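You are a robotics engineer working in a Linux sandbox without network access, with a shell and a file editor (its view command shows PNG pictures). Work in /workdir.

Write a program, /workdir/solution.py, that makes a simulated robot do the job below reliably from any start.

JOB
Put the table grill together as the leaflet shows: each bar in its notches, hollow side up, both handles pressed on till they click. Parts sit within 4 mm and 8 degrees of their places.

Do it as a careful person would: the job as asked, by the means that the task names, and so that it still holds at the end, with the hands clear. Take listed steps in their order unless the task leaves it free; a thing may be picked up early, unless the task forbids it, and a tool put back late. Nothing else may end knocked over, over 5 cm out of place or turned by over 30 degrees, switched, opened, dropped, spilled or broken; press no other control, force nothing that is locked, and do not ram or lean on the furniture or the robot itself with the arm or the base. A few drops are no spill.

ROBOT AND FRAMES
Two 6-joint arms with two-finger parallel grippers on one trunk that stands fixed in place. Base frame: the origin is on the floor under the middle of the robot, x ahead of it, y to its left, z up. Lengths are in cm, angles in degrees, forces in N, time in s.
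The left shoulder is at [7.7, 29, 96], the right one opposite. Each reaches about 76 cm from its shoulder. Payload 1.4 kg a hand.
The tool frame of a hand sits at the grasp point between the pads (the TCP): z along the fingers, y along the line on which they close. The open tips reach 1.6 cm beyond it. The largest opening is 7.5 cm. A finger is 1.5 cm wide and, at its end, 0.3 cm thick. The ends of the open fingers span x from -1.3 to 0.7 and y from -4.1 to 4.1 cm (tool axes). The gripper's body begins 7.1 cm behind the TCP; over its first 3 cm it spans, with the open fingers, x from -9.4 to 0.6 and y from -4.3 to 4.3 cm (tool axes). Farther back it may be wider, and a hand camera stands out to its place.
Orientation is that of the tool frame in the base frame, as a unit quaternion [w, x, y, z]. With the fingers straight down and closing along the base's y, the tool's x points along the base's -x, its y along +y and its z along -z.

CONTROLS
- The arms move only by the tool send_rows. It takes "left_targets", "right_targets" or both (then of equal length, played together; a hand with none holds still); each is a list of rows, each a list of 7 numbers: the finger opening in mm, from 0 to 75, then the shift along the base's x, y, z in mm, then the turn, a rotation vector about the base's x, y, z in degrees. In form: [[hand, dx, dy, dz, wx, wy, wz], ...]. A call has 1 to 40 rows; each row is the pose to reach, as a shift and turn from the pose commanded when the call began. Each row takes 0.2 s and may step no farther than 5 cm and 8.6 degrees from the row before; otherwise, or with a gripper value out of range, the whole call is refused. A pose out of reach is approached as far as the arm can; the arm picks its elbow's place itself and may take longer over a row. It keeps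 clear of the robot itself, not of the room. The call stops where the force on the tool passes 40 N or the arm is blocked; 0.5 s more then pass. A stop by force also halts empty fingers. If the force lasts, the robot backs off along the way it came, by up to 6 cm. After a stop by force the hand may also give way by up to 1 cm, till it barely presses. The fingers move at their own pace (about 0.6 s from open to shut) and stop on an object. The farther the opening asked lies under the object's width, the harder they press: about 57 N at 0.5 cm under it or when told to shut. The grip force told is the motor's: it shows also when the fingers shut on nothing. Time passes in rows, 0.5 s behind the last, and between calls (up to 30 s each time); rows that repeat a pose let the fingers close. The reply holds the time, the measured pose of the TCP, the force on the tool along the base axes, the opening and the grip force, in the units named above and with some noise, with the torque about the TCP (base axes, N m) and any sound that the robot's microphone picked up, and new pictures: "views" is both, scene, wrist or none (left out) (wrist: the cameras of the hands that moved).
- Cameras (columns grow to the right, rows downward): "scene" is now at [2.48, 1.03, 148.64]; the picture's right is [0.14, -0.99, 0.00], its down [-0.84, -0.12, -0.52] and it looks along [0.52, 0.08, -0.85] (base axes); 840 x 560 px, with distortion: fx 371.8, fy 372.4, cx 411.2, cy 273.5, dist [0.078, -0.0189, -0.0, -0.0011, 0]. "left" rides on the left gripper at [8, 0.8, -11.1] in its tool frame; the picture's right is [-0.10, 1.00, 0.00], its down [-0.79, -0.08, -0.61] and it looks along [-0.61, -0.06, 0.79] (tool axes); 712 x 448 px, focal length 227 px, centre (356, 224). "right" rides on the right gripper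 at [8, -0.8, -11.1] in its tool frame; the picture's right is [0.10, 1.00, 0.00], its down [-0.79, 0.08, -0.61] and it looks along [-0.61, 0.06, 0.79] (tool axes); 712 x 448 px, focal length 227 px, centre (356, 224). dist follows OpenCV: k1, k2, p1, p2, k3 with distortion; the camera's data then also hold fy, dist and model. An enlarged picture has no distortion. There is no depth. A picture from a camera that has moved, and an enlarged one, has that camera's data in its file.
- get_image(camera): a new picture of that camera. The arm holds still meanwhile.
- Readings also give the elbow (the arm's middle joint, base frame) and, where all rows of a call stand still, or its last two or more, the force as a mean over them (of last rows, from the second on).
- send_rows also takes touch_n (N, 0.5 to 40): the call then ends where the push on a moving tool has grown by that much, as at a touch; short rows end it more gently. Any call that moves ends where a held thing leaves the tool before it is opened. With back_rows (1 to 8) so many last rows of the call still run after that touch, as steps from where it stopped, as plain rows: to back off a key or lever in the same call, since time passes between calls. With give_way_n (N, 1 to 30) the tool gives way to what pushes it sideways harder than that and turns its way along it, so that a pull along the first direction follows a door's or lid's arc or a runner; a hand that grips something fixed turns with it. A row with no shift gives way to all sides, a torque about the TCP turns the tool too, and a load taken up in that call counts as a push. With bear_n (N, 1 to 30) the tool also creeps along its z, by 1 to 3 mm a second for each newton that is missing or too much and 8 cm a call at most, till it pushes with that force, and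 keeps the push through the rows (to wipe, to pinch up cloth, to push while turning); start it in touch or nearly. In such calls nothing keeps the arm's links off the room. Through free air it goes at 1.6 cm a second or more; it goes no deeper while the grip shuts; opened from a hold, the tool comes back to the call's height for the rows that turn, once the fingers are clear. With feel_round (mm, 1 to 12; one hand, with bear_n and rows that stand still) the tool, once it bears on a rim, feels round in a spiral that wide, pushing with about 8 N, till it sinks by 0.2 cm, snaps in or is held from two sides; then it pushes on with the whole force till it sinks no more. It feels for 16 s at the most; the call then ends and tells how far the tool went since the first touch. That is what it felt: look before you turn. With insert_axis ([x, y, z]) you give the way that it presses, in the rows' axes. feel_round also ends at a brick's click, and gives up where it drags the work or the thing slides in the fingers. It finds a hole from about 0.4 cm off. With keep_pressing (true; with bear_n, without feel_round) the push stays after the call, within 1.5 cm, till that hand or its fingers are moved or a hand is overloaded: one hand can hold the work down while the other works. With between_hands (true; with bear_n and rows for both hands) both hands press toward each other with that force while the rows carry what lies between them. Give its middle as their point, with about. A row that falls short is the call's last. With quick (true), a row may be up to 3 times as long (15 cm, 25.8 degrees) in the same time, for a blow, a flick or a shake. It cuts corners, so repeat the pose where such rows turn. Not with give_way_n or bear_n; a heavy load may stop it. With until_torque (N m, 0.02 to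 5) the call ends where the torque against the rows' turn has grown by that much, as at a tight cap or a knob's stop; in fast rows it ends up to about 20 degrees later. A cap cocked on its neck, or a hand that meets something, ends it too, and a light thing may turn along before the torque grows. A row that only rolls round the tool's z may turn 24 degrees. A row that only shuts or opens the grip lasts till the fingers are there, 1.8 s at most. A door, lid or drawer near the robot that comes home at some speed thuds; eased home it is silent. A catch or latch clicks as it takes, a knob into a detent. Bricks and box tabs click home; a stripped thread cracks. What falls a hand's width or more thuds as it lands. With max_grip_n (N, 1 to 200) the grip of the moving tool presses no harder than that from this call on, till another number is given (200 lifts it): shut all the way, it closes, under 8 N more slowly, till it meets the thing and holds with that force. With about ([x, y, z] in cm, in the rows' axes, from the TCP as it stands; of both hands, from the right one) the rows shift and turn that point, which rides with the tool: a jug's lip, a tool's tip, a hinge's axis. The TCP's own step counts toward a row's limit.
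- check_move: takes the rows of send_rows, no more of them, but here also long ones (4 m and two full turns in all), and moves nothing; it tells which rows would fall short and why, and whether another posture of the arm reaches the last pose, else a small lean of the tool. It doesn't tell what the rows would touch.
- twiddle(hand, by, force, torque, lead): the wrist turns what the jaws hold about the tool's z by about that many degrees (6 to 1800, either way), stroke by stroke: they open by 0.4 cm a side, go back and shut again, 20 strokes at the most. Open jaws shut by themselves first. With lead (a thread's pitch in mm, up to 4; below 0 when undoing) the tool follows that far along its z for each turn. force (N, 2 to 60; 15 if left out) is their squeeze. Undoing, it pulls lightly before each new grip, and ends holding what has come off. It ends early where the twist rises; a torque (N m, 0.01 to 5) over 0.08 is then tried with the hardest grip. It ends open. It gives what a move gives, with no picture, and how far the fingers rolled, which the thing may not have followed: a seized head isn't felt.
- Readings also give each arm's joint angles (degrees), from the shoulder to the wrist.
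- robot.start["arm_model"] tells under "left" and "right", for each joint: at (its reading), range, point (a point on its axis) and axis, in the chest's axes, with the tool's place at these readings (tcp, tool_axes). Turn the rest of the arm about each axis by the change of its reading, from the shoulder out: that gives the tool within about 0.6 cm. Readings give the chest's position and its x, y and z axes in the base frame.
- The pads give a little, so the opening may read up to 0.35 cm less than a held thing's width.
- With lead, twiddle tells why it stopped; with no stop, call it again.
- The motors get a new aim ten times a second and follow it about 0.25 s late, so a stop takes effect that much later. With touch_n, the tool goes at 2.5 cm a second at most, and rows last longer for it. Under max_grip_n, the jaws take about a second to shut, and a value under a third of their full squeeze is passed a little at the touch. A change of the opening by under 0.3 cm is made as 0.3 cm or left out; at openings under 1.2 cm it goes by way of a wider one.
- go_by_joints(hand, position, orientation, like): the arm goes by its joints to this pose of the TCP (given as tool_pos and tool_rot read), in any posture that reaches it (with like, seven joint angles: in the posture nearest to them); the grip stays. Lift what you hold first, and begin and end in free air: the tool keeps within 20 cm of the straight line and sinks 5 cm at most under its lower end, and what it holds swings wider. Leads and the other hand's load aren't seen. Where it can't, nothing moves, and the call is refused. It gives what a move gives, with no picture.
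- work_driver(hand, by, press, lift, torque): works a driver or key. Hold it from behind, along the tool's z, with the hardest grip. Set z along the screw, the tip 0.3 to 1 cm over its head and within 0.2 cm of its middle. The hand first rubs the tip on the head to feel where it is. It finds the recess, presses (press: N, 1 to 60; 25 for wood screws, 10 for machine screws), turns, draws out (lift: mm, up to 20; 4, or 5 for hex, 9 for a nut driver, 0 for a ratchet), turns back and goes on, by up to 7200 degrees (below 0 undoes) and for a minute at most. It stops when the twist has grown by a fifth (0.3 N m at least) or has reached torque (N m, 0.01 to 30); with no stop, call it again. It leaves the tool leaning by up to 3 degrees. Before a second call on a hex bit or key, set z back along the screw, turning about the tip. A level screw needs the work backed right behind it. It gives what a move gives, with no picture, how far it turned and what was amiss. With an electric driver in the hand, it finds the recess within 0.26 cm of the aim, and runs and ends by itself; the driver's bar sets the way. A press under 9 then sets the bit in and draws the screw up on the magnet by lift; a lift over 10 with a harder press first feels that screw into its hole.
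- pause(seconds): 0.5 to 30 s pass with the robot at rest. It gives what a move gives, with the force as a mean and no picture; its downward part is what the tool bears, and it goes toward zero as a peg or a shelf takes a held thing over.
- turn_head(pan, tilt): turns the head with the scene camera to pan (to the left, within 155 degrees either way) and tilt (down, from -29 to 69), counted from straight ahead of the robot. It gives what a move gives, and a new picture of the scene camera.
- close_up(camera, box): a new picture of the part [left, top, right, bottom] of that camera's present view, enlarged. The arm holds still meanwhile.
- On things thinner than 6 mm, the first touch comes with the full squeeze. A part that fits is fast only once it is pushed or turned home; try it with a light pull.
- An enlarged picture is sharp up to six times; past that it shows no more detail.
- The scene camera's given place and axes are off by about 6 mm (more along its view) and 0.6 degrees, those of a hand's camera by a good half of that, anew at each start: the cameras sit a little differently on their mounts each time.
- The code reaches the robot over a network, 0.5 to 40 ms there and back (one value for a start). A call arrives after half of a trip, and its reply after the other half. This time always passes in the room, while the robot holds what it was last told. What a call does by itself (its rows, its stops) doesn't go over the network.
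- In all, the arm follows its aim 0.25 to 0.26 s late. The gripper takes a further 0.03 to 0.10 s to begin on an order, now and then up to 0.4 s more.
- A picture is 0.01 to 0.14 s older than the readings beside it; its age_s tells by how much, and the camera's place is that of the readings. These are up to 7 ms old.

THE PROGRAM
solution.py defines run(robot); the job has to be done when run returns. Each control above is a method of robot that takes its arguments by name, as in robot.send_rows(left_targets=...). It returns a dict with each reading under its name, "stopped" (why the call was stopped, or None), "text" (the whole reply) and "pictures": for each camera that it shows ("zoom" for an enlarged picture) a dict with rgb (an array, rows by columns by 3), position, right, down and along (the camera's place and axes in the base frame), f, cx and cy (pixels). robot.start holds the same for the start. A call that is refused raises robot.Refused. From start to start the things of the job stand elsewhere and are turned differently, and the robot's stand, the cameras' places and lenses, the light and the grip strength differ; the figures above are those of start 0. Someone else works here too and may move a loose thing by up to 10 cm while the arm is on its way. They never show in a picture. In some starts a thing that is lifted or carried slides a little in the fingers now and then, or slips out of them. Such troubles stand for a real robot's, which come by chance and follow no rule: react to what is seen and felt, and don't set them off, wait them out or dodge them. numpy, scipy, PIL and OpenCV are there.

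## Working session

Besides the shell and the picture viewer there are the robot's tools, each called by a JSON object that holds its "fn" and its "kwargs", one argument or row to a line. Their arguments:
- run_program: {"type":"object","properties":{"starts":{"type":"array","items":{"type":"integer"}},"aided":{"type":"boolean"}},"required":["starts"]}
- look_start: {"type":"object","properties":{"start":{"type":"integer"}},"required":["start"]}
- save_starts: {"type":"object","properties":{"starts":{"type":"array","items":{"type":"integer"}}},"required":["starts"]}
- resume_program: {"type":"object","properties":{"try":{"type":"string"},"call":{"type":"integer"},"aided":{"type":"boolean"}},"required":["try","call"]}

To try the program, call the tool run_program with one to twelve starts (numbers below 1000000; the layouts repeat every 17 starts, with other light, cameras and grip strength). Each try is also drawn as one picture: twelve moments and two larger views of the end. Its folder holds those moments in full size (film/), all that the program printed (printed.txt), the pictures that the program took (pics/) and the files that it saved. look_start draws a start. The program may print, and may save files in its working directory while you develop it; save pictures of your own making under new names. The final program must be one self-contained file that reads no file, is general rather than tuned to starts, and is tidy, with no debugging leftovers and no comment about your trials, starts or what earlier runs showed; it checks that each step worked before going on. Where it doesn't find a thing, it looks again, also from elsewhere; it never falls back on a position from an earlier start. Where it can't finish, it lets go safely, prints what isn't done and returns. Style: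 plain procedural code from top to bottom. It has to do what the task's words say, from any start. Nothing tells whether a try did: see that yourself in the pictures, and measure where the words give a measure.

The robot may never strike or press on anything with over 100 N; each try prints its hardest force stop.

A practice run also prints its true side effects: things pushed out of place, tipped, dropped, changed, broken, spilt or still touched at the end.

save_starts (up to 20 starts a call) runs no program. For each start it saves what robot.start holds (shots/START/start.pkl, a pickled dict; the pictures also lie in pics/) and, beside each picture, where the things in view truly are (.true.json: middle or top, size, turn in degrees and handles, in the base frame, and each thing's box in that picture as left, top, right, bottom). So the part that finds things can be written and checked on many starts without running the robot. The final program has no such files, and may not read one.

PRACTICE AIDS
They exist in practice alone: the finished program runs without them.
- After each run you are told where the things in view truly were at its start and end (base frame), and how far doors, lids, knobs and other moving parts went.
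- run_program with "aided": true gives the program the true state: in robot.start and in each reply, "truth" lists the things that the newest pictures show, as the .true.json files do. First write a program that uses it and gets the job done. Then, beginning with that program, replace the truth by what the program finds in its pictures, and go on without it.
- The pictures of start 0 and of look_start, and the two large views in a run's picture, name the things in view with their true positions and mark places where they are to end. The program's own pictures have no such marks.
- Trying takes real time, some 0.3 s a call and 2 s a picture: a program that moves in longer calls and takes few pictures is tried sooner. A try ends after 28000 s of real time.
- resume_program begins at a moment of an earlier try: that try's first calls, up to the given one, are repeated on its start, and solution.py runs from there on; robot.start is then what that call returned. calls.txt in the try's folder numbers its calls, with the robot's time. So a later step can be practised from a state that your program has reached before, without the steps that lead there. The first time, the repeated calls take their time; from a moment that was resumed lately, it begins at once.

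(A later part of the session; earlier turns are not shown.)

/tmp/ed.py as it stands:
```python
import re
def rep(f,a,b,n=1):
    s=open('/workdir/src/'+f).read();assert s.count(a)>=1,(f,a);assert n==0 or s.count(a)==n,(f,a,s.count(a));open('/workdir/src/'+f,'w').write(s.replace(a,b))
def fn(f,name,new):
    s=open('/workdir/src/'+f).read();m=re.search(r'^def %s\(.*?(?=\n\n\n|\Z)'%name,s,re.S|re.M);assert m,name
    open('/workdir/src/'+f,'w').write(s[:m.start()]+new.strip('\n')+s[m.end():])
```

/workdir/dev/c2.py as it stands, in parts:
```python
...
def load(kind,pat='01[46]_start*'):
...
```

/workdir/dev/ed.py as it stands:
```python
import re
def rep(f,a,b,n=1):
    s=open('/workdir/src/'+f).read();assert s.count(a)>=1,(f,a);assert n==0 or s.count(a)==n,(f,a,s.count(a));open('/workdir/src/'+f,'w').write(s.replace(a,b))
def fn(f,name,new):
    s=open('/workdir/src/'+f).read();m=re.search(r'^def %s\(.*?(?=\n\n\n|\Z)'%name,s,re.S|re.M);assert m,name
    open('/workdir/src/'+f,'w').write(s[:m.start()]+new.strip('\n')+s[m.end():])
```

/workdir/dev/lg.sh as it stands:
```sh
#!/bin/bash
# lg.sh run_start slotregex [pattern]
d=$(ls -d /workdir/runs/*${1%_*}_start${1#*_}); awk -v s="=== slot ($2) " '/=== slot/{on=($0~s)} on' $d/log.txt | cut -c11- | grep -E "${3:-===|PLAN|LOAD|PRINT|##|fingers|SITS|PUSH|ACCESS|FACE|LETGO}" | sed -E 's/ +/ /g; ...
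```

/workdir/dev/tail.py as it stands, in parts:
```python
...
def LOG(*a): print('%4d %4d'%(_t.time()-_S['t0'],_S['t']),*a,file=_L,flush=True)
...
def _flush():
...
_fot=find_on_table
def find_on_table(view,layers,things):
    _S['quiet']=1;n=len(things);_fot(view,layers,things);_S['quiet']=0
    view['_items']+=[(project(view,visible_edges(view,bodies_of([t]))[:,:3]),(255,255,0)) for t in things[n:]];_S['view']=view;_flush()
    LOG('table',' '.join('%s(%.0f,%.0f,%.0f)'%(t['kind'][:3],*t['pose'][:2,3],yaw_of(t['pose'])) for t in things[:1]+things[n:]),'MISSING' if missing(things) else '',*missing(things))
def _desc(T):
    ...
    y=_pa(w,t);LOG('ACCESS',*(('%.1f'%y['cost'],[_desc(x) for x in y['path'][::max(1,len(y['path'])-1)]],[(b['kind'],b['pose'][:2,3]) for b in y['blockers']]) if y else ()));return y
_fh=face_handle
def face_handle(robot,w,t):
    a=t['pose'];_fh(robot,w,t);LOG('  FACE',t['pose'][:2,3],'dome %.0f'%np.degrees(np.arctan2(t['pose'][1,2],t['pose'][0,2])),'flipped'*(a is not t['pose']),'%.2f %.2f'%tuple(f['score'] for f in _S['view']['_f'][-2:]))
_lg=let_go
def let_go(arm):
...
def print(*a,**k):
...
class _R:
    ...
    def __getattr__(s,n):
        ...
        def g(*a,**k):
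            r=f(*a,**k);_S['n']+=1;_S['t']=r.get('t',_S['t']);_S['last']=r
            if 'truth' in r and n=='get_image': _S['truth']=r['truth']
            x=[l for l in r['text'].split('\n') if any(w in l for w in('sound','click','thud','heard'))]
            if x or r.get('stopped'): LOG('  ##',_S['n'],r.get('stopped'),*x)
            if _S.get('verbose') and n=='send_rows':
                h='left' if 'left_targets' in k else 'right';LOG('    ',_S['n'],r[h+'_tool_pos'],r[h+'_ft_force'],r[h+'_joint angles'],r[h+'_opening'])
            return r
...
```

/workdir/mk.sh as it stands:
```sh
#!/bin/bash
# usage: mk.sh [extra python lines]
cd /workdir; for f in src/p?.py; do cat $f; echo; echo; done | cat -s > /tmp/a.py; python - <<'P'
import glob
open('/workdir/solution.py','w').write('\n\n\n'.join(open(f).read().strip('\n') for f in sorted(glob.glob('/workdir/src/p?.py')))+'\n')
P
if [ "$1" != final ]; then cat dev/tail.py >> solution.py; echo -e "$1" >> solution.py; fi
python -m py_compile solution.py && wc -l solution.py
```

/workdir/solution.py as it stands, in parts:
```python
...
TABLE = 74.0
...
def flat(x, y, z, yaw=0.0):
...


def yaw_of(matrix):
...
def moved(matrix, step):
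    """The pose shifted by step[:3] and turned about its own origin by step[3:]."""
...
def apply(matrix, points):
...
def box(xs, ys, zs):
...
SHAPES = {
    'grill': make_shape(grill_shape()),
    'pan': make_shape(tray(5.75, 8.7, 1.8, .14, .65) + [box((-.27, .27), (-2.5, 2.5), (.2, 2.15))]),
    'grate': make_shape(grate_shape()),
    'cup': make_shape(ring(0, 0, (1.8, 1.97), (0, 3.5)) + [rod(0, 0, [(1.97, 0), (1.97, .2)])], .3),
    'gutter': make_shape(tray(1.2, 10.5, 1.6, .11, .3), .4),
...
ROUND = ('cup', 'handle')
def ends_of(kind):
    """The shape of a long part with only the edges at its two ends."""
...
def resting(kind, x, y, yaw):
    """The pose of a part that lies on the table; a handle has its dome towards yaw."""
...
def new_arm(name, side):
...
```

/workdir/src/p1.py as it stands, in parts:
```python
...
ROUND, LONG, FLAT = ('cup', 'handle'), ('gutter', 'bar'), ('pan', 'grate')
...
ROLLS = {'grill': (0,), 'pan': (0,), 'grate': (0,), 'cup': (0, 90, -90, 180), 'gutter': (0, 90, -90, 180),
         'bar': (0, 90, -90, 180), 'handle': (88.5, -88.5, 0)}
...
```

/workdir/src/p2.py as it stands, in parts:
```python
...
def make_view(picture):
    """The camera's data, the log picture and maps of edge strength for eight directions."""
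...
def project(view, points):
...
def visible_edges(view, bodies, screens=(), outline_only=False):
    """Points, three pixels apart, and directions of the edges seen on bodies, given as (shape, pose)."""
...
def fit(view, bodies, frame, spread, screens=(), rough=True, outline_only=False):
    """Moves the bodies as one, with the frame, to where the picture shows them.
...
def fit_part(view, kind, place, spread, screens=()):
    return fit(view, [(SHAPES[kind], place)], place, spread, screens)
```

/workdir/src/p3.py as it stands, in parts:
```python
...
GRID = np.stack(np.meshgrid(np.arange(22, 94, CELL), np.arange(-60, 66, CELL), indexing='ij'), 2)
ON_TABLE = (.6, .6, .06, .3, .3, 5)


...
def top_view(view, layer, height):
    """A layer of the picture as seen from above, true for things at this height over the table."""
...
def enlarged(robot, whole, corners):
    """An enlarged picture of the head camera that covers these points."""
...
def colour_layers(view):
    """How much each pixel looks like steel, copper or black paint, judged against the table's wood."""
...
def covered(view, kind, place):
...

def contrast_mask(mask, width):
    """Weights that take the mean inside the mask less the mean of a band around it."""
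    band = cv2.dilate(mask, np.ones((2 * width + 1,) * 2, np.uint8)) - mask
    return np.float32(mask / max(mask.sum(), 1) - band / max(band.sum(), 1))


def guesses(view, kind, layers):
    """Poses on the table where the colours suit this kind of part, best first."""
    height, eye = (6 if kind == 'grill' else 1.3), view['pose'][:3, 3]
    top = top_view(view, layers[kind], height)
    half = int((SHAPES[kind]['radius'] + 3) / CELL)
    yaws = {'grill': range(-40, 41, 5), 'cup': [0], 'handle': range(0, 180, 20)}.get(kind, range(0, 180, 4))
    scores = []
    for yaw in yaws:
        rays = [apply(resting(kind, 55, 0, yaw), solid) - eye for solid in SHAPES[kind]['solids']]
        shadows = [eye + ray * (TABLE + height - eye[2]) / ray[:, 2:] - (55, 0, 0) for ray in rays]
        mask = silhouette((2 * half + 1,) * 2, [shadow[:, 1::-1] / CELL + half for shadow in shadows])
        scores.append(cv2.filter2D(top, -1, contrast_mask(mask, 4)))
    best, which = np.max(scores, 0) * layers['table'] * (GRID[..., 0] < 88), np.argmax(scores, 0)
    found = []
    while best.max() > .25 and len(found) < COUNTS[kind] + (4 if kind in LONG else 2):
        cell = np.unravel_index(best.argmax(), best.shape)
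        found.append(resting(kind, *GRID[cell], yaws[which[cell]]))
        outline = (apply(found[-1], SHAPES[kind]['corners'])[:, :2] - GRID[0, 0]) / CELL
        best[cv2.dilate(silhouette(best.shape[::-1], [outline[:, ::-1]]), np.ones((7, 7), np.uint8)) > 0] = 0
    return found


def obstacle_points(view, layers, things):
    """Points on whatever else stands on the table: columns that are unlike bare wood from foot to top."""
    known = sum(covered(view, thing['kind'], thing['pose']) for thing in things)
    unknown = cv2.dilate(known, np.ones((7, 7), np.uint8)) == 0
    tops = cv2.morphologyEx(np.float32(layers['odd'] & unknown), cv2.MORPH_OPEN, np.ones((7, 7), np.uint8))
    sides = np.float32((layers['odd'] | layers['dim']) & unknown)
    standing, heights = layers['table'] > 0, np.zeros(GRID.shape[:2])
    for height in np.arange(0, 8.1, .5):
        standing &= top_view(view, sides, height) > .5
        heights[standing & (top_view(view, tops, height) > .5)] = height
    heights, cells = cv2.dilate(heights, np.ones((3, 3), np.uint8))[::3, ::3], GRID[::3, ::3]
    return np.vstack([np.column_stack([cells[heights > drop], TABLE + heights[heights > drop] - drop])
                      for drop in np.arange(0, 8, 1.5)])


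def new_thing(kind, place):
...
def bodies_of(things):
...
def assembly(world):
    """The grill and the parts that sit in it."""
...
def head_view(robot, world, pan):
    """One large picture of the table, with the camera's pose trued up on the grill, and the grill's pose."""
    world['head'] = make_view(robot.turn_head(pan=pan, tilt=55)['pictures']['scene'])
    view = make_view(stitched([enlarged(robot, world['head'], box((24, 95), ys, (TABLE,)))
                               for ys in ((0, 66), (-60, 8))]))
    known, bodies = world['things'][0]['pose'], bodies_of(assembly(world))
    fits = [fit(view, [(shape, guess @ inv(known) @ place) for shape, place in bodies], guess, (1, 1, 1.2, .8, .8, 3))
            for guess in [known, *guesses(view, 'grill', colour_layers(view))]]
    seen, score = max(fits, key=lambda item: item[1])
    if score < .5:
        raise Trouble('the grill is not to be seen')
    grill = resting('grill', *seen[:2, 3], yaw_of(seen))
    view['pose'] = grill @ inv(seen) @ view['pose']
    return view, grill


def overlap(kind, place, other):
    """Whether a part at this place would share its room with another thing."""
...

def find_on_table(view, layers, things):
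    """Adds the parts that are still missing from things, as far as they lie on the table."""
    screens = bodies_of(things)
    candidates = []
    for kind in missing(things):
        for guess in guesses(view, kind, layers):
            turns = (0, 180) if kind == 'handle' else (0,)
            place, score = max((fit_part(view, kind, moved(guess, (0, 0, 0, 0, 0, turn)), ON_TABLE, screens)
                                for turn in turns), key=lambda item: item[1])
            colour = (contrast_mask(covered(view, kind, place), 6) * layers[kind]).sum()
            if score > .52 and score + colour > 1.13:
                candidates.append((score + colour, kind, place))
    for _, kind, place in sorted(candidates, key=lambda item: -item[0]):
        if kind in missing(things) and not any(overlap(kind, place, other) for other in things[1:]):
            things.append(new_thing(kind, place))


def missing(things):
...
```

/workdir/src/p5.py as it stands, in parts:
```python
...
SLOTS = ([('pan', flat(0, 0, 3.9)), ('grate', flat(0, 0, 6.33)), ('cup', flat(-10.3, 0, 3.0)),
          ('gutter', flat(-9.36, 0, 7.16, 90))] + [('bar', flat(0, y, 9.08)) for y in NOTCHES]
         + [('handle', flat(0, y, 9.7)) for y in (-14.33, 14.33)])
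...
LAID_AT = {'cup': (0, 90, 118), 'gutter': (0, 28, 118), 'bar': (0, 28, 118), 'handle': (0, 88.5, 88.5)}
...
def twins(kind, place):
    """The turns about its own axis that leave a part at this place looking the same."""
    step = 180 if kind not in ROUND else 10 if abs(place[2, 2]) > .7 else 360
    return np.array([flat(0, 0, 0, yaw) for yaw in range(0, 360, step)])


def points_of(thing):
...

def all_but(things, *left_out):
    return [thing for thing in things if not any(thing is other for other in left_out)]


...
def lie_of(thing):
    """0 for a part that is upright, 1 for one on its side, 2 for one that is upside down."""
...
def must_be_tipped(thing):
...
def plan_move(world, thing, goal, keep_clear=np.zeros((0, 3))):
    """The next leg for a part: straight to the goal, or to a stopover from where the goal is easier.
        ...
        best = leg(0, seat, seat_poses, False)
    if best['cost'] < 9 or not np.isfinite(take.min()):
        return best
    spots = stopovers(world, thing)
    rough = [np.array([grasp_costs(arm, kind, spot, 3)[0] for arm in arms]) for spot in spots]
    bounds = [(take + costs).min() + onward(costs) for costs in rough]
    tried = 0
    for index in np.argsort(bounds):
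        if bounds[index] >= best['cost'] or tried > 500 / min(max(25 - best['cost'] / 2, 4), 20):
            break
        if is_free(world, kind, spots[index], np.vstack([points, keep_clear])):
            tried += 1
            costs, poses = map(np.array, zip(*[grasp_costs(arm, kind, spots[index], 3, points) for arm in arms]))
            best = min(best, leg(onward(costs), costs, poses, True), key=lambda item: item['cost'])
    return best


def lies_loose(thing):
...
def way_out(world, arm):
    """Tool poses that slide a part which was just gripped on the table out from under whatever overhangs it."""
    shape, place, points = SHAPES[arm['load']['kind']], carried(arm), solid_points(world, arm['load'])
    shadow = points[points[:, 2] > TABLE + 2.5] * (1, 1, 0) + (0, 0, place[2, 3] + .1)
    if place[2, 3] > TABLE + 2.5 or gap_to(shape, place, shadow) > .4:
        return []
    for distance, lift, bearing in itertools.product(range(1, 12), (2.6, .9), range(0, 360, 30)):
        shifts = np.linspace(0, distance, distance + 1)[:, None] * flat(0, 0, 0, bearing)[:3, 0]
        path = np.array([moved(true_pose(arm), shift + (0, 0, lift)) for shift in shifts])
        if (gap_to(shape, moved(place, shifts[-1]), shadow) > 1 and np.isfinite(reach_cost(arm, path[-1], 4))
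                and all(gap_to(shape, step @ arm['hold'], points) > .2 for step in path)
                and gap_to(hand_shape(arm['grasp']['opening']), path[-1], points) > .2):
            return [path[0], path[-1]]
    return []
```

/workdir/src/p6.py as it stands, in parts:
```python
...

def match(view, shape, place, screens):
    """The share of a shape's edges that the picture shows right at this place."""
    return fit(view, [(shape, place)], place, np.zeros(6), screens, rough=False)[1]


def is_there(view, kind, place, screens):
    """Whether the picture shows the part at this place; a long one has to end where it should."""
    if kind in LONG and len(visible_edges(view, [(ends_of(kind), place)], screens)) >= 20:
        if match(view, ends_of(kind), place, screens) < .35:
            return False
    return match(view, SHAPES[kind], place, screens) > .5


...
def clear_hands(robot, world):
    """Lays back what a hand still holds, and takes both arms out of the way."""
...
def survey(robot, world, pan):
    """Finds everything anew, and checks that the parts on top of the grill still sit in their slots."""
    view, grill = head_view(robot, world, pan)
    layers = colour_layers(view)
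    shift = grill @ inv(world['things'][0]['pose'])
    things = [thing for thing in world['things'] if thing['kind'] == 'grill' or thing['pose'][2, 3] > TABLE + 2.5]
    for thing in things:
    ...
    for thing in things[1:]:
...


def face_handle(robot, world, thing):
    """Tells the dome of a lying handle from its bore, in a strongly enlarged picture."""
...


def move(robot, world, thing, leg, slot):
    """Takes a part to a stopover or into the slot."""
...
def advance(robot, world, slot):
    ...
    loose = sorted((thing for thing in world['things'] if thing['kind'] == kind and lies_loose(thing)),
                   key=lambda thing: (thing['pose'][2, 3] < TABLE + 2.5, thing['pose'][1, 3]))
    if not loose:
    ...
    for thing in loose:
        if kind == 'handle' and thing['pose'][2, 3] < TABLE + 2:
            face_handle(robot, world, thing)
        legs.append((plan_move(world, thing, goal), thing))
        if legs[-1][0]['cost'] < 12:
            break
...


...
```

```bash
cd /workdir; cat > /tmp/e2.py <<'E'
exec(open('/workdir/dev/ed.py').read())
rep('p5.py',"tried > 500 / min(max(25 - best['cost'] / 2, 4), 20)","tried >= (25 if best['cost'] < 30 else 120)")
rep('p2.py','''    return fit(view, [(SHAPES[kind], place)], place, spread, screens)''','''    return fit(view, [(SHAPES[kind], place)], place, spread, screens)


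def match(view, shape, place, screens):
    """The share of a shape's edges that the picture shows right at this place."""
    return fit(view, [(shape, place)], place, np.zeros(6), screens, rough=False)[1]


def likeness(view, kind, place, screens):
    """How well the picture shows the part at this place; the ends of a long one count as much as the whole."""
    shapes = [SHAPES[kind]]
    if kind in LONG and len(visible_edges(view, [(ends_of(kind), place)], screens)) >= 20:
        shapes.append(ends_of(kind))
    return np.mean([match(view, shape, place, screens) for shape in shapes])''')
rep('p3.py','''ON_TABLE = (.6, .6, .06, .3, .3, 5)
''','''ON_TABLE = (.6, .6, .06, .3, .3, 5)  # likely errors of a part that lies flat
ASKEW = (.7, .7, .7, 7, 7, 5)  # and of one that lies on something
''')
rep('p3.py',"def guesses(view, kind, layers):","def guesses(view, kind, colours, table):")
rep('p3.py',"top_view(view, layers[kind], height)","top_view(view, colours, height)")
rep('p3.py',"np.max(scores, 0) * layers['table']","np.max(scores, 0) * table")
rep('p3.py',"""    known, bodies = world['things'][0]['pose'], bodies_of(assembly(world))
""","""    known, bodies, layers = world['things'][0]['pose'], bodies_of(assembly(world)), colour_layers(view)
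""")
rep('p3.py',"*guesses(view, 'grill', colour_layers(view))]","*guesses(view, 'grill', layers['grill'], layers['table'])]")
rep('p3.py',"""    view['pose'] = grill @ inv(seen) @ view['pose']
""","""    view['pose'] = world['head']['pose'] = grill @ inv(seen) @ view['pose']
""")
rep('p3.py','''    known = sum(covered(view, thing['kind'], thing['pose']) for thing in things)
    unknown = cv2.dilate(known, np.ones((7, 7), np.uint8)) == 0
''','''    unknown = unexplained(view, things)
''')
rep('p3.py','''def contrast_mask(''','''def unexplained(view, things):
    """The pixels that belong to none of these things."""
    known = sum(covered(view, thing['kind'], thing['pose']) for thing in things)
    return cv2.dilate(known, np.ones((7, 7), np.uint8)) == 0


def contrast_mask(''')
fn('p3.py','find_on_table','''
def lies(kind, place):
    """The poses in which a part could lie on the table about here."""
    x, y, _ = apply(place, SHAPES[kind]['middle'])
    return [resting(kind, x, y, yaw_of(place) + turn, roll) for roll in ROLLS[kind]
            for turn in (range(0, 180, 30) if kind in ROUND and roll % 180 else [0])]


def find_on_table(view, layers, things, fallen):
    """Adds the parts that are still missing from things: those that lie as usual, or else those that fell."""
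    screens, unknown, candidates = bodies_of(things), unexplained(view, things), []
    for kind in missing(things):
        colours = layers[kind] * unknown if fallen else layers[kind]
        for guess in guesses(view, kind, colours, layers['table']):
            starts = [guess, moved(guess, (0, 0, 0, 0, 0, 180))] if kind == 'handle' else [guess]
            fits = [fit_part(view, kind, start, ON_TABLE, screens) for start in (lies(kind, guess) if fallen else starts)]
            if fallen and kind not in ROUND:
                fits += [fit_part(view, kind, moved(start, (0, 0, 1)), ASKEW, screens) for start in lies(kind, guess)]
            place, score = max(fits, key=lambda item: item[1])
            colour = (contrast_mask(covered(view, kind, place), 6) * colours).sum()
            if score > .52 and score + colour > 1.13:
                candidates.append((score + colour, kind, place))
    for _, kind, place in sorted(candidates, key=lambda item: -item[0]):
        if kind in missing(things) and not any(overlap(kind, place, other) for other in things[1:]):
            things.append(new_thing(kind, place))
''')
s=open('/workdir/src/p6.py').read();a=s.index('def match(');b=s.index('def is_there(');open('/workdir/src/p6.py','w').write(s[:a]+s[b:])
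rep('p6.py',"""    find_on_table(view, layers, things)
""","""    for fallen in (False, True):
        find_on_table(view, layers, things, fallen)
""")
rep('p6.py',"thing['kind'] == 'grill' or thing['pose'][2, 3] > TABLE + 2.5]","thing['kind'] == 'grill' or not on_table(thing)]")
rep('p5.py','''def all_but(''','''def on_table(thing):
    return points_of(thing)[:, 2].min() < TABLE + 2.5


def all_but(''')
rep('p5.py',"if place[2, 3] > TABLE + 2.5 or gap_to","if not on_table(arm['load']) or gap_to")
fn('p6.py','face_handle','''
def inspect(robot, world, thing):
    """Tells which way up a part lies on the table, in a strongly enlarged picture."""
    kind, screens = thing['kind'], bodies_of(all_but(world['things'], thing))
    span = (-SHAPES[kind]['radius'] - 4, SHAPES[kind]['radius'] + 4)
    view = make_view(enlarged(robot, world['head'], thing['pose'][:3, 3] + box(span, span, (0,))))
    places = [fit_part(view, kind, start, ON_TABLE, screens)[0] for start in [thing['pose'], *lies(kind, thing['pose'])]]
    thing['pose'] = max(places, key=lambda place: likeness(view, kind, place, screens))
''')
rep('p6.py',"""        if kind == 'handle' and thing['pose'][2, 3] < TABLE + 2:
            face_handle(robot, world, thing)
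        legs.append((plan_move(world, thing, goal), thing))
""","""        if kind not in FLAT and on_table(thing):
            inspect(robot, world, thing)
        legs.append((plan_move(world, thing, None if must_be_tipped(thing) else goal), thing))
""")
rep('p6.py',"key=lambda thing: (thing['pose'][2, 3] < TABLE + 2.5, thing['pose'][1, 3]))","key=lambda thing: (-max(points_of(thing)[:, 2].max(), TABLE + 3.2), thing['pose'][1, 3]))")
E
python /tmp/e2.py; python - <<'E'
s=open('/workdir/dev/tail.py').read()
s=s.replace("def find_on_table(view,layers,things):\n    _S['quiet']=1;n=len(things);_fot(view,layers,things);_S['quiet']=0\n","def find_on_table(view,layers,things,fallen):\n    _S['quiet']=1;n=len(things);m=missing(things)\n    if not fallen and _S.get('keep'): _pk.dump((view['_p'],view['pose'],things,_S['truth']),open('s%03d.pkl'%view['_n'],'wb'))\n    _fot(view,layers,things,fallen);_S['quiet']=0\n    if not m: return\n")
s=s.replace("LOG('table',","LOG('FALLEN' if fallen else 'table',").replace("'%s(%.0f,%.0f,%.0f)'%(t['kind'][:3],*t['pose'][:2,3],yaw_of(t['pose']))","'%s(%.0f,%.0f,%.0f%s)'%(t['kind'][:3],*t['pose'][:2,3],yaw_of(t['pose']),' r%.0f'%_roll(t['pose']) if abs(_roll(t['pose']))>5 else '')")
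a=s.index("_fh=face_handle");b=s.index("_lg=let_go")
s=s[:a]+'''def _roll(P): return np.degrees(np.arctan2(P[2,1],P[2,2]))
def _true(t):
    T=[u for u in _S['truth'] or [] if u['name'].split()[-1]==t['kind']];u=min(T,key=lambda u:norm(u['centre']-t['pose'][:3,3]),default=None)
    return u and (u['centre'],u['tilt'])
_fh=inspect
def inspect(robot,w,t):
    a=t['pose'];_S['quiet']=1;_S['lk']=[];_fh(robot,w,t);_S['quiet']=0;v=_S['view']
    _pk.dump((v['_p'],w['head']['pose'],dict(t,pose=a),all_but(w['things'],t),_S['truth']),open('z%03d.pkl'%v['_n'],'wb'))
    v['_items'].append((project(v,visible_edges(v,bodies_of([t]))[:,:3]),(255,255,0)));_flush()
    LOG('  INSPECT',v['_n'],t['kind'],t['pose'][:3,3],'roll %.0f -> %.0f'%(_roll(a),_roll(t['pose'])),_true(t),*['%.0f:%.2f'%x for x in sorted(_S['lk'],key=lambda x:-x[1])[:5]])
_lk=likeness
def likeness(view,kind,place,screens):
    r=_lk(view,kind,place,screens);_S.setdefault('lk',[]).append((_roll(place),r));return r
'''+s[b:]
s=s.replace("if 'truth' in r and n=='get_image'","if 'truth' in r and n in('get_image','turn_head')")
open('/workdir/dev/tail.py','w').write(s)
E
cat > dev/x_tip.py <<'E'
# practice: tip parts into other lies, then go on
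_S['keep']=1
def _tip(robot,world,kind,lie,laid,near=None):
    clear_hands(robot,world);survey(robot,world,0)
    old=LAID_AT[kind];LAID_AT[kind]=laid;LOG('=== slot 99 mischief',kind,lie,'call',_S['n'])
    try:
        T=[t for t in world['things'] if t['kind']==kind and lies_loose(t)]
        for t in T: inspect(robot,world,t)
        legs=[(plan_move(world,t,None),t) for t in [t for t in T if lie_of(t)==lie][:3]]
        leg,t=min(legs,key=lambda x:x[0]['cost']);move(robot,world,t,leg,None)
    except (Trouble,ValueError) as e: LOG('PRINT',e)
    LAID_AT[kind]=old
def run(robot):
    robot=_R(robot)
    world = {'arms': [new_arm('left', 1), new_arm('right', -1)], 'things': [new_thing('grill', flat(58, 0, TABLE))],'obstacles': np.zeros((0, 3))}
    L=(62,152,180)
    for kind in ('bar','gutter','cup'):
        for lie,laid in ((0,L),(1,L),(2,LAID_AT[kind]),(1,LAID_AT[kind] if kind!='cup' else (0,0,0))): _tip(robot,world,kind,lie,laid)
    _tip(robot,world,'handle',1,(0,0,0));_tip(robot,world,'handle',0,(0,0,0))
    clear_hands(robot,world);survey(robot,world,0)
E
./mk.sh; cat dev/x_tip.py >> solution.py; cd dev; cat > c6.py <<'E'
exec(open('/workdir/dev/base.py').read())
import time
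w=pickle.load(open(sorted(glob.glob('/workdir/runs/016_start0/w*.pkl'))[5],'rb'))
for t in w['things']:
    if t['kind']=='gutter': t['pose']=t['pose']@flat(0,0,0,90)
def d(T):
    y,l,p=Rotation.from_matrix(T[:3,:3]).as_euler('ZXY',degrees=True);return '(%.1f %.1f %.1f y%d t%d l%d)'%(*T[:3,3],round(y),round(180-p%360),round(l))
t=[t for t in w['things'] if t['kind']=='bar' and lies_loose(t)][0];x,y=t['pose'][:2,3];yaw=yaw_of(t['pose'])
for kind,slot in (('bar',6),('gutter',3),('cup',2),('handle',10)):
  for roll in ROLLS[kind]:
    t['kind']=kind;t['pose']=resting(kind,x,y,yaw,roll);t0=time.time()
    ww=dict(w,things=[u for u in w['things'] if u['slot'] is None or u['slot']<slot])
    L=plan_move(ww,t,None if must_be_tipped(t) else w['things'][0]['pose']@SLOTS[slot][1])
    print(kind,roll,'%.1f'%L['cost'],*((L['arm']['name'],d(L['take']),d(L['leave']),L['stopover']) if np.isfinite(L['cost']) else ()),'%.1fs'%(time.time()-t0))
E
python c6.py
```

```text
1550 solution.py
bar 0 1.0 right (39.3 -15.0 76.5 y1 t44 l0) (56.5 2.6 85.5 y0 t44 l0) False 0.1s
bar 90 1.3 right (34.0 -15.1 76.0 y1 t0 l0) (48.2 -38.9 75.9 y30 t0 l-62) True 2.0s
bar -90 1.3 right (34.0 -15.1 76.0 y1 t0 l0) (56.6 -24.1 75.9 y-60 t0 l62) True 2.2s
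bar 180 1.3 right (34.0 -15.1 76.0 y1 t0 l0) (56.6 -24.1 75.9 y-60 t0 l62) True 1.8s
gutter 0 1.3 right (38.7 -13.9 76.0 y1 t25 l0) (48.0 1.8 83.2 y90 t25 l0) False 0.1s
gutter 90 1.4 right (34.3 -15.1 76.0 y1 t0 l0) (56.9 -35.7 75.6 y60 t0 l-62) True 1.8s
gutter -90 1.4 right (34.3 -15.1 76.0 y1 t0 l0) (56.9 -27.3 75.6 y-60 t0 l62) True 1.9s
gutter 180 1.2 right (34.3 -15.1 76.0 y1 t0 l0) (56.6 -24.5 76.0 y-60 t0 l62) True 1.8s
cup 0 0.8 right (41.3 -15.3 76.6 y91 t34 l0) (47.9 4.4 79.7 y0 t34 l0) False 1.4s
cup 90 1.9 right (41.3 -15.6 76.4 y-89 t-28 l0) (47.8 4.3 79.4 y10 t62 l0) False 0.9s
cup -90 inf 1.0s
cup 180 1.2 right (41.3 -15.0 76.6 y-69 t-15 l0) (57.2 -36.0 77.0 y0 t47 l0) True 1.8s
handle 88.5 0.6 right (41.3 -14.7 76.0 y-89 t-25 l0) (58.3 -10.4 83.4 y50 t64 l0) False 0.5s
handle -88.5 inf 0.4s
handle 0 1.7 right (41.3 -15.3 77.2 y91 t45 l0) (58.5 -10.2 84.6 y70 t45 l0) False 0.8s
```

```bash
cd /workdir; cat > /tmp/e3.py <<'E'
exec(open('/workdir/dev/ed.py').read())
rep('p5.py',"step = 180 if kind not in ROUND else 10 if abs(place[2, 2]) > .7 else 360","step = 10 if kind in ROUND and abs(place[2, 2]) > .7 else 180")
E
python /tmp/e3.py; cd dev; python c6.py | tail -7; cd ..; ./mk.sh; cat dev/x_tip.py >> solution.py
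```

```text
cup 0 0.8 right (41.3 -15.3 76.6 y91 t34 l0) (47.9 4.4 79.7 y0 t34 l0) False 1.3s
cup 90 1.9 right (41.3 -15.6 76.4 y-89 t-28 l0) (47.8 4.3 79.4 y10 t62 l0) False 0.9s
cup -90 2.9 right (41.3 -14.4 76.4 y91 t-28 l0) (47.8 4.3 79.4 y10 t62 l0) False 0.9s
cup 180 1.2 right (41.3 -15.0 76.6 y-69 t-15 l0) (57.2 -36.0 77.0 y0 t47 l0) True 2.0s
handle 88.5 0.6 right (41.3 -14.7 76.0 y-89 t-25 l0) (58.3 -10.4 83.4 y50 t64 l0) False 0.4s
handle -88.5 0.6 right (41.3 -15.3 76.0 y91 t-10 l0) (58.4 -10.5 83.4 y70 t78 l0) False 0.4s
handle 0 1.7 right (41.3 -15.3 77.2 y91 t45 l0) (58.5 -10.2 84.6 y70 t45 l0) False 0.8s
1550 solution.py
```

{"fn": "run_program", "kwargs": {
  "starts": [1,8,12,15],
  "aided": true
}}

```text
start 1: the program crashed; ended at 345 s after 185 calls; force stops 0; side effects: none; picture: runs/017_start1/film.png
truly, at the start (base frame, cm): table grill middle [56.7, 10.3, 79.2], turned -88.0 degrees; ash pan middle [60.9, 40.4, 75.1], turned -85.0 degrees; coal grate middle [65.1, -22.0, 75.1], turned -68.0 degrees; grease cup middle [41.3, 2.7, 75.8], turned -82.0 degrees; grease gutter middle [34.6, 4.8, 74.8], turned -93.0 degrees; grill bar middle [42.5, 30.1, 75.0], turned -90.0 degrees; grill bar middle [43.2, 35.0, 75.0], turned -87.0 degrees; grill bar middle [42.4, 44.6, 75.0], turned 111.0 degrees; grill bar middle [42.2, -10.4, 75.0], turned -88.0 degrees; grill bar middle [40.2, -17.9, 75.0], turned -102.0 degrees; grill bar middle [43.5, -30.9, 75.0], turned 93.0 degrees; wooden handle middle [38.3, 22.1, 75.5], turned -87.0 degrees; wooden handle middle [40.8, 13.8, 75.5], turned 120.0 degrees; long mixer tube middle [40.0, -37.0, 77.7], turned -90.0 degrees; short mixer tube middle [38.0, -45.0, 76.5], turned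 -90.0 degrees; long mixer tube middle [47.0, -42.0, 77.7], turned -90.0 degrees
truly, at the end (base frame, cm): table grill middle [56.7, 10.3, 79.2], turned -88.0 degrees; ash pan middle [60.9, 40.4, 75.1], turned -85.0 degrees; coal grate middle [65.1, -22.0, 75.1], turned -68.0 degrees; grease cup middle [47.1, -14.9, 1.8], turned 175.0 degrees; grease gutter middle [37.5, 9.3, 74.8], turned -84.0 degrees; grill bar middle [42.5, 30.1, 75.0], turned -90.0 degrees; grill bar middle [43.2, 35.0, 75.0], turned -87.0 degrees; grill bar middle [42.4, 44.6, 75.0], turned 111.0 degrees; grill bar middle [42.2, -10.4, 75.0], turned -88.0 degrees; grill bar middle [41.9, -23.6, 75.0], turned -109.0 degrees; grill bar middle [43.5, -30.9, 75.0], turned 93.0 degrees; wooden handle middle [41.3, 22.3, 75.5], turned 4.0 degrees; wooden handle middle [40.8, 13.8, 75.5], turned 120.0 degrees; brass jet middle [38.0, -59.0, 75.1], turned -90.0 degrees; brass jet middle [38.0, -65.0, 75.1], turned -90.0 degrees; brass jet middle [38.0, -53.0, 75.1], turned -90.0 degrees
Traceback (most recent call last):
  File "solution.py", line 1568, in run
    for lie,laid in ((0,L),(1,L),(2,LAID_AT[kind]),(1,LAID_AT[kind] if kind!='cup' else (0,0,0))): _tip(robot,world,kind,lie,laid)
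                                                                                                   ~~~~^^^^^^^^^^^^^^^^^^^^^^^^^^^
  File "solution.py", line 1560, in _tip
    leg,t=min(legs,key=lambda x:x[0]['cost']);move(robot,world,t,leg,None)
                                              ~~~~^^^^^^^^^^^^^^^^^^^^^^^^
  File "solution.py", line 1362, in move
    arm, goal = leg['arm'], leg['leave'] @ inv(leg['grasp']['pose'])
                ~~~^^^^^^^
KeyError: 'arm'

start 8: the program crashed; ended at 414 s after 217 calls; force stops 0; side effects: none; picture: runs/017_start8/film.png
truly, at the start (base frame, cm): table grill middle [55.2, 10.4, 79.2], turned -89.0 degrees; ash pan middle [59.6, 41.7, 75.1], turned -94.0 degrees; coal grate middle [62.7, -24.3, 75.1], turned -71.0 degrees; grease cup middle [37.7, -30.8, 75.8], turned -174.0 degrees; grease gutter middle [36.6, 5.1, 74.8], turned -75.0 degrees; grill bar middle [41.5, 29.5, 75.0], turned -90.0 degrees; grill bar middle [41.5, 34.5, 75.0], turned -90.0 degrees; grill bar middle [36.2, 47.3, 75.0], turned 1.0 degrees; grill bar middle [40.1, -9.6, 75.0], turned -89.0 degrees; grill bar middle [40.9, -15.8, 75.0], turned -90.0 degrees; grill bar middle [41.5, -19.5, 75.0], turned -90.0 degrees; wooden handle middle [36.8, 20.4, 75.5], turned -168.0 degrees; wooden handle middle [42.7, 41.2, 75.5], turned -139.0 degrees; short mixer tube middle [38.0, -45.0, 76.5], turned -90.0 degrees; long mixer tube middle [40.0, -37.0, 77.7], turned -90.0 degrees; brass jet middle [38.0, -53.0, 75.1], turned -90.0 degrees
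truly, at the end (base frame, cm): table grill middle [55.2, 10.4, 79.2], turned -89.0 degrees; ash pan middle [59.6, 41.7, 75.1], turned -94.0 degrees; coal grate middle [62.7, -24.3, 75.1], turned -71.0 degrees; grease cup middle [32.8, 4.1, 75.8], turned -139.0 degrees; grease gutter middle [39.6, -8.0, 74.8], turned -2.0 degrees; grill bar middle [41.5, 29.5, 75.0], turned -90.0 degrees; grill bar middle [41.5, 34.5, 75.0], turned -90.0 degrees; grill bar middle [36.2, 47.3, 75.0], turned 1.0 degrees; grill bar middle [39.8, -26.2, 75.0], turned -86.0 degrees; grill bar middle [40.9, -15.8, 75.0], turned -90.0 degrees; grill bar middle [41.5, -19.5, 75.0], turned -90.0 degrees; wooden handle middle [36.8, 20.4, 75.5], turned -168.0 degrees; wooden handle middle [42.7, 41.2, 75.5], turned -139.0 degrees; brass jet middle [38.0, -59.0, 75.1], turned -90.0 degrees; brass jet middle [38.0, -65.0, 75.1], turned -90.0 degrees; brass jet middle [38.0, -53.0, 75.1], turned -90.0 degrees
Traceback (most recent call last):
  File "solution.py", line 1569, in run
    _tip(robot,world,'handle',1,(0,0,0));_tip(robot,world,'handle',0,(0,0,0))
    ~~~~^^^^^^^^^^^^^^^^^^^^^^^^^^^^^^^^
  File "solution.py", line 1560, in _tip
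    leg,t=min(legs,key=lambda x:x[0]['cost']);move(robot,world,t,leg,None)
                                              ~~~~^^^^^^^^^^^^^^^^^^^^^^^^
  File "solution.py", line 1362, in move
    arm, goal = leg['arm'], leg['leave'] @ inv(leg['grasp']['pose'])
                ~~~^^^^^^^
KeyError: 'arm'

start 12: the program crashed; ended at 340 s after 181 calls; force stops 0; side effects: none; picture: runs/017_start12/film.png
truly, at the start (base frame, cm): table grill middle [56.4, 4.8, 79.2], turned -94.0 degrees; ash pan middle [61.6, 33.7, 75.1], turned -94.0 degrees; coal grate middle [68.7, -30.1, 75.1], turned -80.0 degrees; grease cup middle [41.1, -10.3, 75.8], turned -82.0 degrees; grease gutter middle [31.6, 10.1, 74.8], turned 80.0 degrees; grill bar middle [41.5, 24.5, 75.0], turned -90.0 degrees; grill bar middle [42.5, 30.0, 75.0], turned -95.0 degrees; grill bar middle [40.4, 35.9, 75.0], turned -93.0 degrees; grill bar middle [48.5, -35.7, 75.0], turned 91.0 degrees; grill bar middle [43.4, -16.3, 75.0], turned -98.0 degrees; grill bar middle [43.2, -27.3, 75.0], turned -66.0 degrees; wooden handle middle [46.1, 45.2, 75.5], turned 53.0 degrees; wooden handle middle [41.0, 1.6, 75.5], turned -69.0 degrees; long mixer tube middle [40.0, -42.0, 77.7], turned -90.0 degrees; short mixer tube middle [38.0, -50.0, 76.5], turned -90.0 degrees; long mixer tube middle [47.0, -47.0, 77.7], turned -90.0 degrees
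truly, at the end (base frame, cm): table grill middle [56.4, 4.8, 79.2], turned -94.0 degrees; ash pan middle [61.6, 33.7, 75.1], turned -94.0 degrees; coal grate middle [68.7, -30.1, 75.1], turned -80.0 degrees; grease cup middle [55.4, -18.5, 75.9], turned -113.0 degrees; grease gutter middle [39.6, 17.4, 74.8], turned 156.0 degrees; grill bar middle [41.5, 24.5, 75.0], turned -90.0 degrees; grill bar middle [42.5, 30.0, 75.0], turned -95.0 degrees; grill bar middle [40.4, 35.9, 75.0], turned -93.0 degrees; grill bar middle [48.5, -35.7, 75.0], turned 91.0 degrees; grill bar middle [33.8, -15.9, 75.0], turned 51.0 degrees; grill bar middle [43.2, -27.3, 75.0], turned -66.0 degrees; wooden handle middle [46.1, 45.2, 75.5], turned 53.0 degrees; wooden handle middle [41.0, 1.6, 75.5], turned -69.0 degrees; brass jet middle [38.0, -58.0, 75.1], turned -90.0 degrees; short mixer tube middle [38.0, -50.0, 76.5], turned -90.0 degrees; brass jet middle [38.0, -64.0, 75.1], turned -90.0 degrees
Traceback (most recent call last):
  File "solution.py", line 1568, in run
    for lie,laid in ((0,L),(1,L),(2,LAID_AT[kind]),(1,LAID_AT[kind] if kind!='cup' else (0,0,0))): _tip(robot,world,kind,lie,laid)
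                                                                                                   ~~~~^^^^^^^^^^^^^^^^^^^^^^^^^^^
  File "solution.py", line 1560, in _tip
    leg,t=min(legs,key=lambda x:x[0]['cost']);move(robot,world,t,leg,None)
                                              ~~~~^^^^^^^^^^^^^^^^^^^^^^^^
  File "solution.py", line 1362, in move
    arm, goal = leg['arm'], leg['leave'] @ inv(leg['grasp']['pose'])
                ~~~^^^^^^^
KeyError: 'arm'

start 15: the program crashed; ended at 243 s after 143 calls; force stops 0; side effects: none; picture: runs/017_start15/film.png
truly, at the start (base frame, cm): table grill middle [56.9, 4.4, 79.2], turned -90.0 degrees; ash pan middle [62.3, 34.1, 75.1], turned -89.0 degrees; coal grate middle [69.0, -29.7, 75.1], turned -178.0 degrees; grease cup middle [40.7, -6.9, 75.8], turned 102.0 degrees; grease gutter middle [31.6, 5.5, 74.8], turned -93.0 degrees; grill bar middle [41.5, 24.5, 75.0], turned -90.0 degrees; grill bar middle [44.9, 31.6, 75.0], turned -90.0 degrees; grill bar middle [43.9, 42.0, 75.0], turned 131.0 degrees; grill bar middle [39.1, -15.2, 75.0], turned -91.0 degrees; grill bar middle [43.7, -23.4, 75.0], turned -87.0 degrees; grill bar middle [40.6, -31.5, 75.0], turned -104.0 degrees; wooden handle middle [39.8, 14.5, 75.5], turned -77.0 degrees; wooden handle middle [39.5, 4.5, 75.5], turned -27.0 degrees; long mixer tube middle [40.0, -42.0, 77.7], turned -90.0 degrees; short mixer tube middle [38.0, -50.0, 76.5], turned -90.0 degrees; long mixer tube middle [47.0, -47.0, 77.7], turned -90.0 degrees
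truly, at the end (base frame, cm): table grill middle [56.9, 4.4, 79.2], turned -90.0 degrees; ash pan middle [62.3, 34.1, 75.1], turned -89.0 degrees; coal grate middle [69.0, -29.7, 75.1], turned -178.0 degrees; grease cup middle [57.1, -16.1, 75.9], turned 54.0 degrees; grease gutter middle [36.0, 12.1, 74.8], turned -93.0 degrees; grill bar middle [35.2, 40.2, 75.0], turned -31.0 degrees; grill bar middle [44.9, 31.6, 75.0], turned -90.0 degrees; grill bar middle [43.9, 42.0, 75.0], turned 131.0 degrees; grill bar middle [39.1, -15.2, 75.0], turned -91.0 degrees; grill bar middle [43.7, -23.4, 75.0], turned -87.0 degrees; grill bar middle [40.6, -31.5, 75.0], turned -104.0 degrees; wooden handle middle [39.8, 14.5, 75.5], turned -77.0 degrees; wooden handle middle [39.5, 4.5, 75.5], turned -27.0 degrees; brass jet middle [38.0, -64.0, 75.1], turned -90.0 degrees; brass jet middle [38.0, -58.0, 75.1], turned -90.0 degrees; short mixer tube middle [38.0, -50.0, 76.5], turned -90.0 degrees
Traceback (most recent call last):
  File "solution.py", line 1568, in run
    for lie,laid in ((0,L),(1,L),(2,LAID_AT[kind]),(1,LAID_AT[kind] if kind!='cup' else (0,0,0))): _tip(robot,world,kind,lie,laid)
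                                                                                                   ~~~~^^^^^^^^^^^^^^^^^^^^^^^^^^^
  File "solution.py", line 1560, in _tip
    leg,t=min(legs,key=lambda x:x[0]['cost']);move(robot,world,t,leg,None)
                                              ~~~~^^^^^^^^^^^^^^^^^^^^^^^^
  File "solution.py", line 1362, in move
    arm, goal = leg['arm'], leg['leave'] @ inv(leg['grasp']['pose'])
                ~~~^^^^^^^
KeyError: 'arm'
```

```bash
cd /workdir; for s in 1 8 12 15; do echo "-- $s"; dev/lg.sh 017_$s '99' '===|PLAN|PRINT|##|fingers 0|INSPECT|FALLEN' | awk '/INSPECT/{ if ($0 ~ /roll -?[0-2] -> -?[0-2] .*, 0\)/) next} {print}' | sed -E 's/INSPECT //; s/\[[0-9. -]*\] roll/roll/; s/\(\[[0-9., -]*\], /(/; s/slot 99 mischief//'| cut -c1-125; done
```

```text
-- 1
===  bar 0 call 5
PLAN bar 0.5 right (37.3 -17.2 76.3 y-12 t19 l0) (41.0 -22.8 76.1 y0 t20 l-62) stopover
PLAN bar 5.4 right (37.8 -9.4 76.8 y2 t14 l1) (42.5 -7.3 77.1 y0 t15 l62) stopover
PLAN bar 5.6 left (38.3 29.5 76.9 y0 t14 l-1) (39.5 -22.7 77.1 y0 t15 l-62) stopover
 fingers 0 1.95 57.1
FALLEN gri(58,11,2) bar(42,-25,176 r90) 
===  bar 1 call 37
 43 bar roll 90 -> 91 (90) 91:0.74 91:0.74 179:0.39 -91:0.39 -0:0.32
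PLAN bar 1.3 right (35.1 -23.5 76.0 y-4 t-1 l-1) (30.2 -26.9 75.9 y30 t0 l-62) stopover
 fingers 0 2.03 56.9
 ## 55 stopped in row 7 (right hand): the held thing left the tool; the commanded pose is now the measured one
PRINT the bar slipped out of the fingers
===  bar 2 call 61
PRINT min() iterable argument is empty
===  bar 1 call 70
PRINT min() iterable argument is empty
===  gutter 0 call 79
PLAN gutter 0.4 left (35.0 7.6 75.9 y-93 t15 l1) (33.5 8.6 77.0 y-90 t15 l62) stopover
 fingers 0 0.23 56.7
FALLEN gri(58,11,2) han(40,14,31 r88) 
===  gutter 1 call 115
PRINT min() iterable argument is empty
FALLEN gri(58,11,2) han(40,14,32 r88) 
===  gutter 2 call 119
PRINT min() iterable argument is empty
FALLEN gri(58,11,2) han(40,14,32 r88) 
===  gutter 1 call 123
PRINT min() iterable argument is empty
FALLEN gri(58,11,2) han(40,14,32 r88) 
===  cup 0 call 127
PLAN cup 0.9 left (40.2 2.9 76.6 y10 t22 l0) (42.7 -5.2 77.0 y0 t22 l-62) stopover
 fingers 0 3.82 56.7
FALLEN gri(58,11,2) han(40,14,32 r88) 
===  cup 1 call 153
 154 cup roll -0 -> -90 (90) -90:0.67 -90:0.67 90:0.62 90:0.62 90:0.38
PLAN cup 1.2 right (39.9 -3.7 76.5 y104 t35 l0) (28.4 -15.5 76.1 y-57 t-30 l14) stopover
 fingers 0 3.86 57.7
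 ## 175 None heard: thud
FALLEN gri(58,11,2) han(40,14,32 r88) MISSING cup
===  cup 2 call 181
PRINT min() iterable argument is empty
FALLEN gri(58,11,2) han(40,14,32 r88) cup(55,-53,-0 r-90) 
===  cup 1 call 184
 185 cup roll -90 -> 90 (0) 90:0.36 90:0.28 -90:0.27 -90:0.27 -90:0.27
PLAN cup inf
-- 8
===  bar 0 call 5
PLAN bar 1.8 right (36.7 -10.9 76.3 y1 t20 l0) (29.8 -6.5 76.1 y90 t20 l-62) stopover
PLAN bar 7.5 left (38.0 29.0 76.8 y0 t43 l-2) (36.5 25.7 77.1 y0 t44 l62) stopover
PLAN bar 6.5 left (38.0 32.1 76.8 y0 t43 l-2) (47.7 38.5 77.1 y90 t44 l-62) stopover
 fingers 0 1.95 50.1
FALLEN gri(58,9,1) bar(32,-5,87 r-180) 
===  bar 1 call 40
 46 bar roll -180 -> -180 (180) -180:0.77 -180:0.77 91:0.55 -0:0.48 -90:0.34
PRINT min() iterable argument is empty
FALLEN gri(58,9,1) bar(32,-5,87 r-180) 
===  bar 2 call 49
 55 bar roll -180 -> -180 (180) -180:0.77 -180:0.77 91:0.55 -0:0.46 -90:0.38
PLAN bar 2.4 right (31.7 -12.1 75.9 y88 t30 l0) (32.7 -27.9 75.9 y0 t30 l62) stopover
 fingers 0 1.95 49.8
===  bar 1 call 81
 87 bar roll -0 -> -92 (90) -92:0.77 90:0.48 0:0.42 -180:0.39 0:0.39
PLAN bar 2.4 right (32.5 -28.4 76.1 y3 t30 l-2) (32.7 -27.9 75.9 y0 t30 l62) stopover
 fingers 0 2.04 49.8
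===  gutter 0 call 113
PLAN gutter 0.2 left (34.9 6.0 75.8 y-74 t15 l-1) (37.4 -8.5 77.0 y0 t15 l-62) stopover
 fingers 0 0.22 50.3
===  gutter 1 call 143
PRINT min() iterable argument is empty
===  gutter 2 call 147
PRINT min() iterable argument is empty
===  gutter 1 call 151
PRINT min() iterable argument is empty
===  cup 0 call 155
PLAN cup 0.4 right (37.7 -31.8 76.6 y-58 t11 l0) (33.7 5.2 77.0 y0 t10 l62) stopover
 fingers 0 3.84 50.0
FALLEN gri(58,9,1) cup(33,5,6 r90) 
===  cup 1 call 180
 181 cup roll 90 -> 89 (91) 89:0.64 89:0.64 -89:0.64 -90:0.58 90:0.31
PLAN cup 1.2 left (33.0 3.0 76.4 y-84 t36 l0) (31.6 3.2 76.1 y27 t-30 l-14) stopover
 fingers 0 3.91 49.8
===  cup 2 call 207
 208 cup roll -0 -> -1 (180) -1:0.56 -1:0.56 179:0.53 -90:0.36 90:0.29
PRINT min() iterable argument is empty
===  cup 1 call 211
 212 cup roll -0 -> -1 (180) -1:0.56 -1:0.55 179:0.51 -90:0.35 90:0.30
PRINT min() iterable argument is empty
===  handle 1 call 215
 216 handle roll 89 -> 89 (88) 89:0.65 89:0.65 -88:0.52 -88:0.26 89:0.25
 217 handle roll 89 -> 90 (88) 90:0.60 90:0.59 -88:0.46 0:0.27 -88:0.22
PLAN handle inf
PLAN handle inf
-- 12
===  bar 0 call 5
PLAN bar 0.5 right (42.0 -17.5 76.3 y-8 t10 l0) (34.7 -20.9 76.1 y30 t10 l-62) stopover
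PLAN bar inf
PLAN bar 5.6 right (45.5 -38.3 76.9 y1 t15 l2) (49.1 -38.4 77.1 y60 t15 l-62) stopover
 fingers 0 1.94 58.9
 ## 24 stopped in row 6 (right hand): the held thing left the tool; the commanded pose is now the measured one
PRINT the bar slipped out of the fingers
FALLEN gri(59,3,-4) bar(43,-17,173 r89) 
===  bar 1 call 30
 36 bar roll 89 -> 90 (90) 90:0.77 91:0.77 -89:0.61 5:0.47 -178:0.38
PLAN bar 1.5 right (36.0 -14.8 76.2 y-7 t15 l0) (33.2 -26.9 75.9 y30 t15 l-62) stopover
 fingers 0 2.04 58.8
FALLEN gri(59,3,-4) bar(42,-26,30 r-90) 
===  bar 2 call 62
 68 bar roll -90 -> -91 (0) -91:0.75 -91:0.74 90:0.49 1:0.46 -179:0.40
PRINT min() iterable argument is empty
FALLEN gri(59,3,-4) bar(42,-26,30 r-90) 
===  bar 1 call 71
 77 bar roll -90 -> -91 (0) -91:0.77 -91:0.75 90:0.52 1:0.45 -179:0.40
PLAN bar 10.6 right (35.1 -28.8 76.0 y31 t0 l-1) (30.2 -15.1 75.9 y-30 t0 l62) stopover
 fingers 0 2.04 59.2
FALLEN gri(59,3,-4) MISSING bar
===  gutter 0 call 104
PLAN gutter 0.2 left (33.8 11.1 75.8 y-101 t16 l1) (37.5 15.8 77.0 y-30 t15 l62) stopover
 fingers 0 0.2 58.9
FALLEN gri(59,3,-4) MISSING bar
===  gutter 1 call 138
PRINT min() iterable argument is empty
FALLEN gri(59,3,-4) MISSING bar
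===  gutter 2 call 142
PRINT min() iterable argument is empty
FALLEN gri(59,3,-4) MISSING bar
===  gutter 1 call 146
PRINT min() iterable argument is empty
FALLEN gri(59,3,-4) MISSING bar
===  cup 0 call 150
PLAN cup 0.2 right (41.5 -12.0 76.7 y71 t16 l-1) (57.2 -20.9 77.0 y60 t16 l-62) stopover
 fingers 0 3.84 58.7
FALLEN gri(59,3,-4) MISSING bar
===  cup 1 call 180
 181 cup roll 0 -> -89 (90) -89:0.68 -90:0.68 89:0.64 89:0.60 -180:0.54
PLAN cup inf
-- 15
===  bar 0 call 5
PLAN bar 0.5 right (37.6 -15.4 76.4 y-1 t21 l0) (37.7 -14.9 76.1 y30 t20 l-62) stopover
PLAN bar 0.4 left (40.0 24.8 76.4 y0 t11 l-1) (31.9 40.9 76.1 y60 t10 l-62) stopover
PLAN bar 0.5 right (39.2 -31.3 76.4 y-14 t21 l1) (34.7 -33.1 76.1 y-30 t20 l62) stopover
 fingers 0 1.94 51.0
===  bar 1 call 38
PRINT min() iterable argument is empty
===  bar 2 call 47
PRINT min() iterable argument is empty
FALLEN gri(60,4,0) han(40,15,12 r-88) 
===  bar 1 call 56
PRINT min() iterable argument is empty
FALLEN gri(60,4,0) han(40,15,12 r-88) 
===  gutter 0 call 65
 66 gutter roll -0 -> -180 (0) -180:0.72 -1:0.72 -1:0.72 89:0.66 -94:0.58
PRINT min() iterable argument is empty
===  gutter 1 call 69
 70 gutter roll -0 -> -180 (0) -180:0.72 -1:0.72 -1:0.71 89:0.67 -94:0.57
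PRINT min() iterable argument is empty
FALLEN gri(60,4,0) han(40,15,12 r-88) 
===  gutter 2 call 73
 74 gutter roll -0 -> -180 (0) -180:0.72 -0:0.72 -1:0.71 89:0.65 -93:0.45
PLAN gutter 1.4 left (32.2 8.7 76.0 y-93 t0 l0) (32.9 15.0 76.0 y-90 t0 l62) stopover
 fingers 0 2.32 51.5
FALLEN gri(60,4,0) han(40,15,14 r-88) 
===  gutter 1 call 102
 103 gutter roll -0 -> -180 (0) -180:0.71 1:0.70 1:0.69 89:0.53 -92:0.50
PRINT min() iterable argument is empty
FALLEN gri(60,4,0) han(40,15,14 r-88) 
===  cup 0 call 106
PLAN cup 0.2 right (41.2 -7.2 76.7 y79 t34 l-2) (60.2 -17.9 77.0 y60 t34 l-62) stopover
 fingers 0 3.83 51.0
FALLEN gri(60,4,0) MISSING cup
===  cup 1 call 135
PRINT min() iterable argument is empty
FALLEN gri(60,4,0) han(40,15,14 r-88) cup(59,-17,52 r-90) 
===  cup 2 call 138
 139 cup roll -90 -> -90 (90) -90:0.70 -90:0.70 90:0.63 90:0.43 -90:0.30
PRINT min() iterable argument is empty
FALLEN gri(60,4,0) han(40,15,14 r-88) 
===  cup 1 call 142
 143 cup roll 0 -> -90 (90) -90:0.70 -90:0.70 90:0.65 90:0.62 -90:0.27
PLAN cup inf
```

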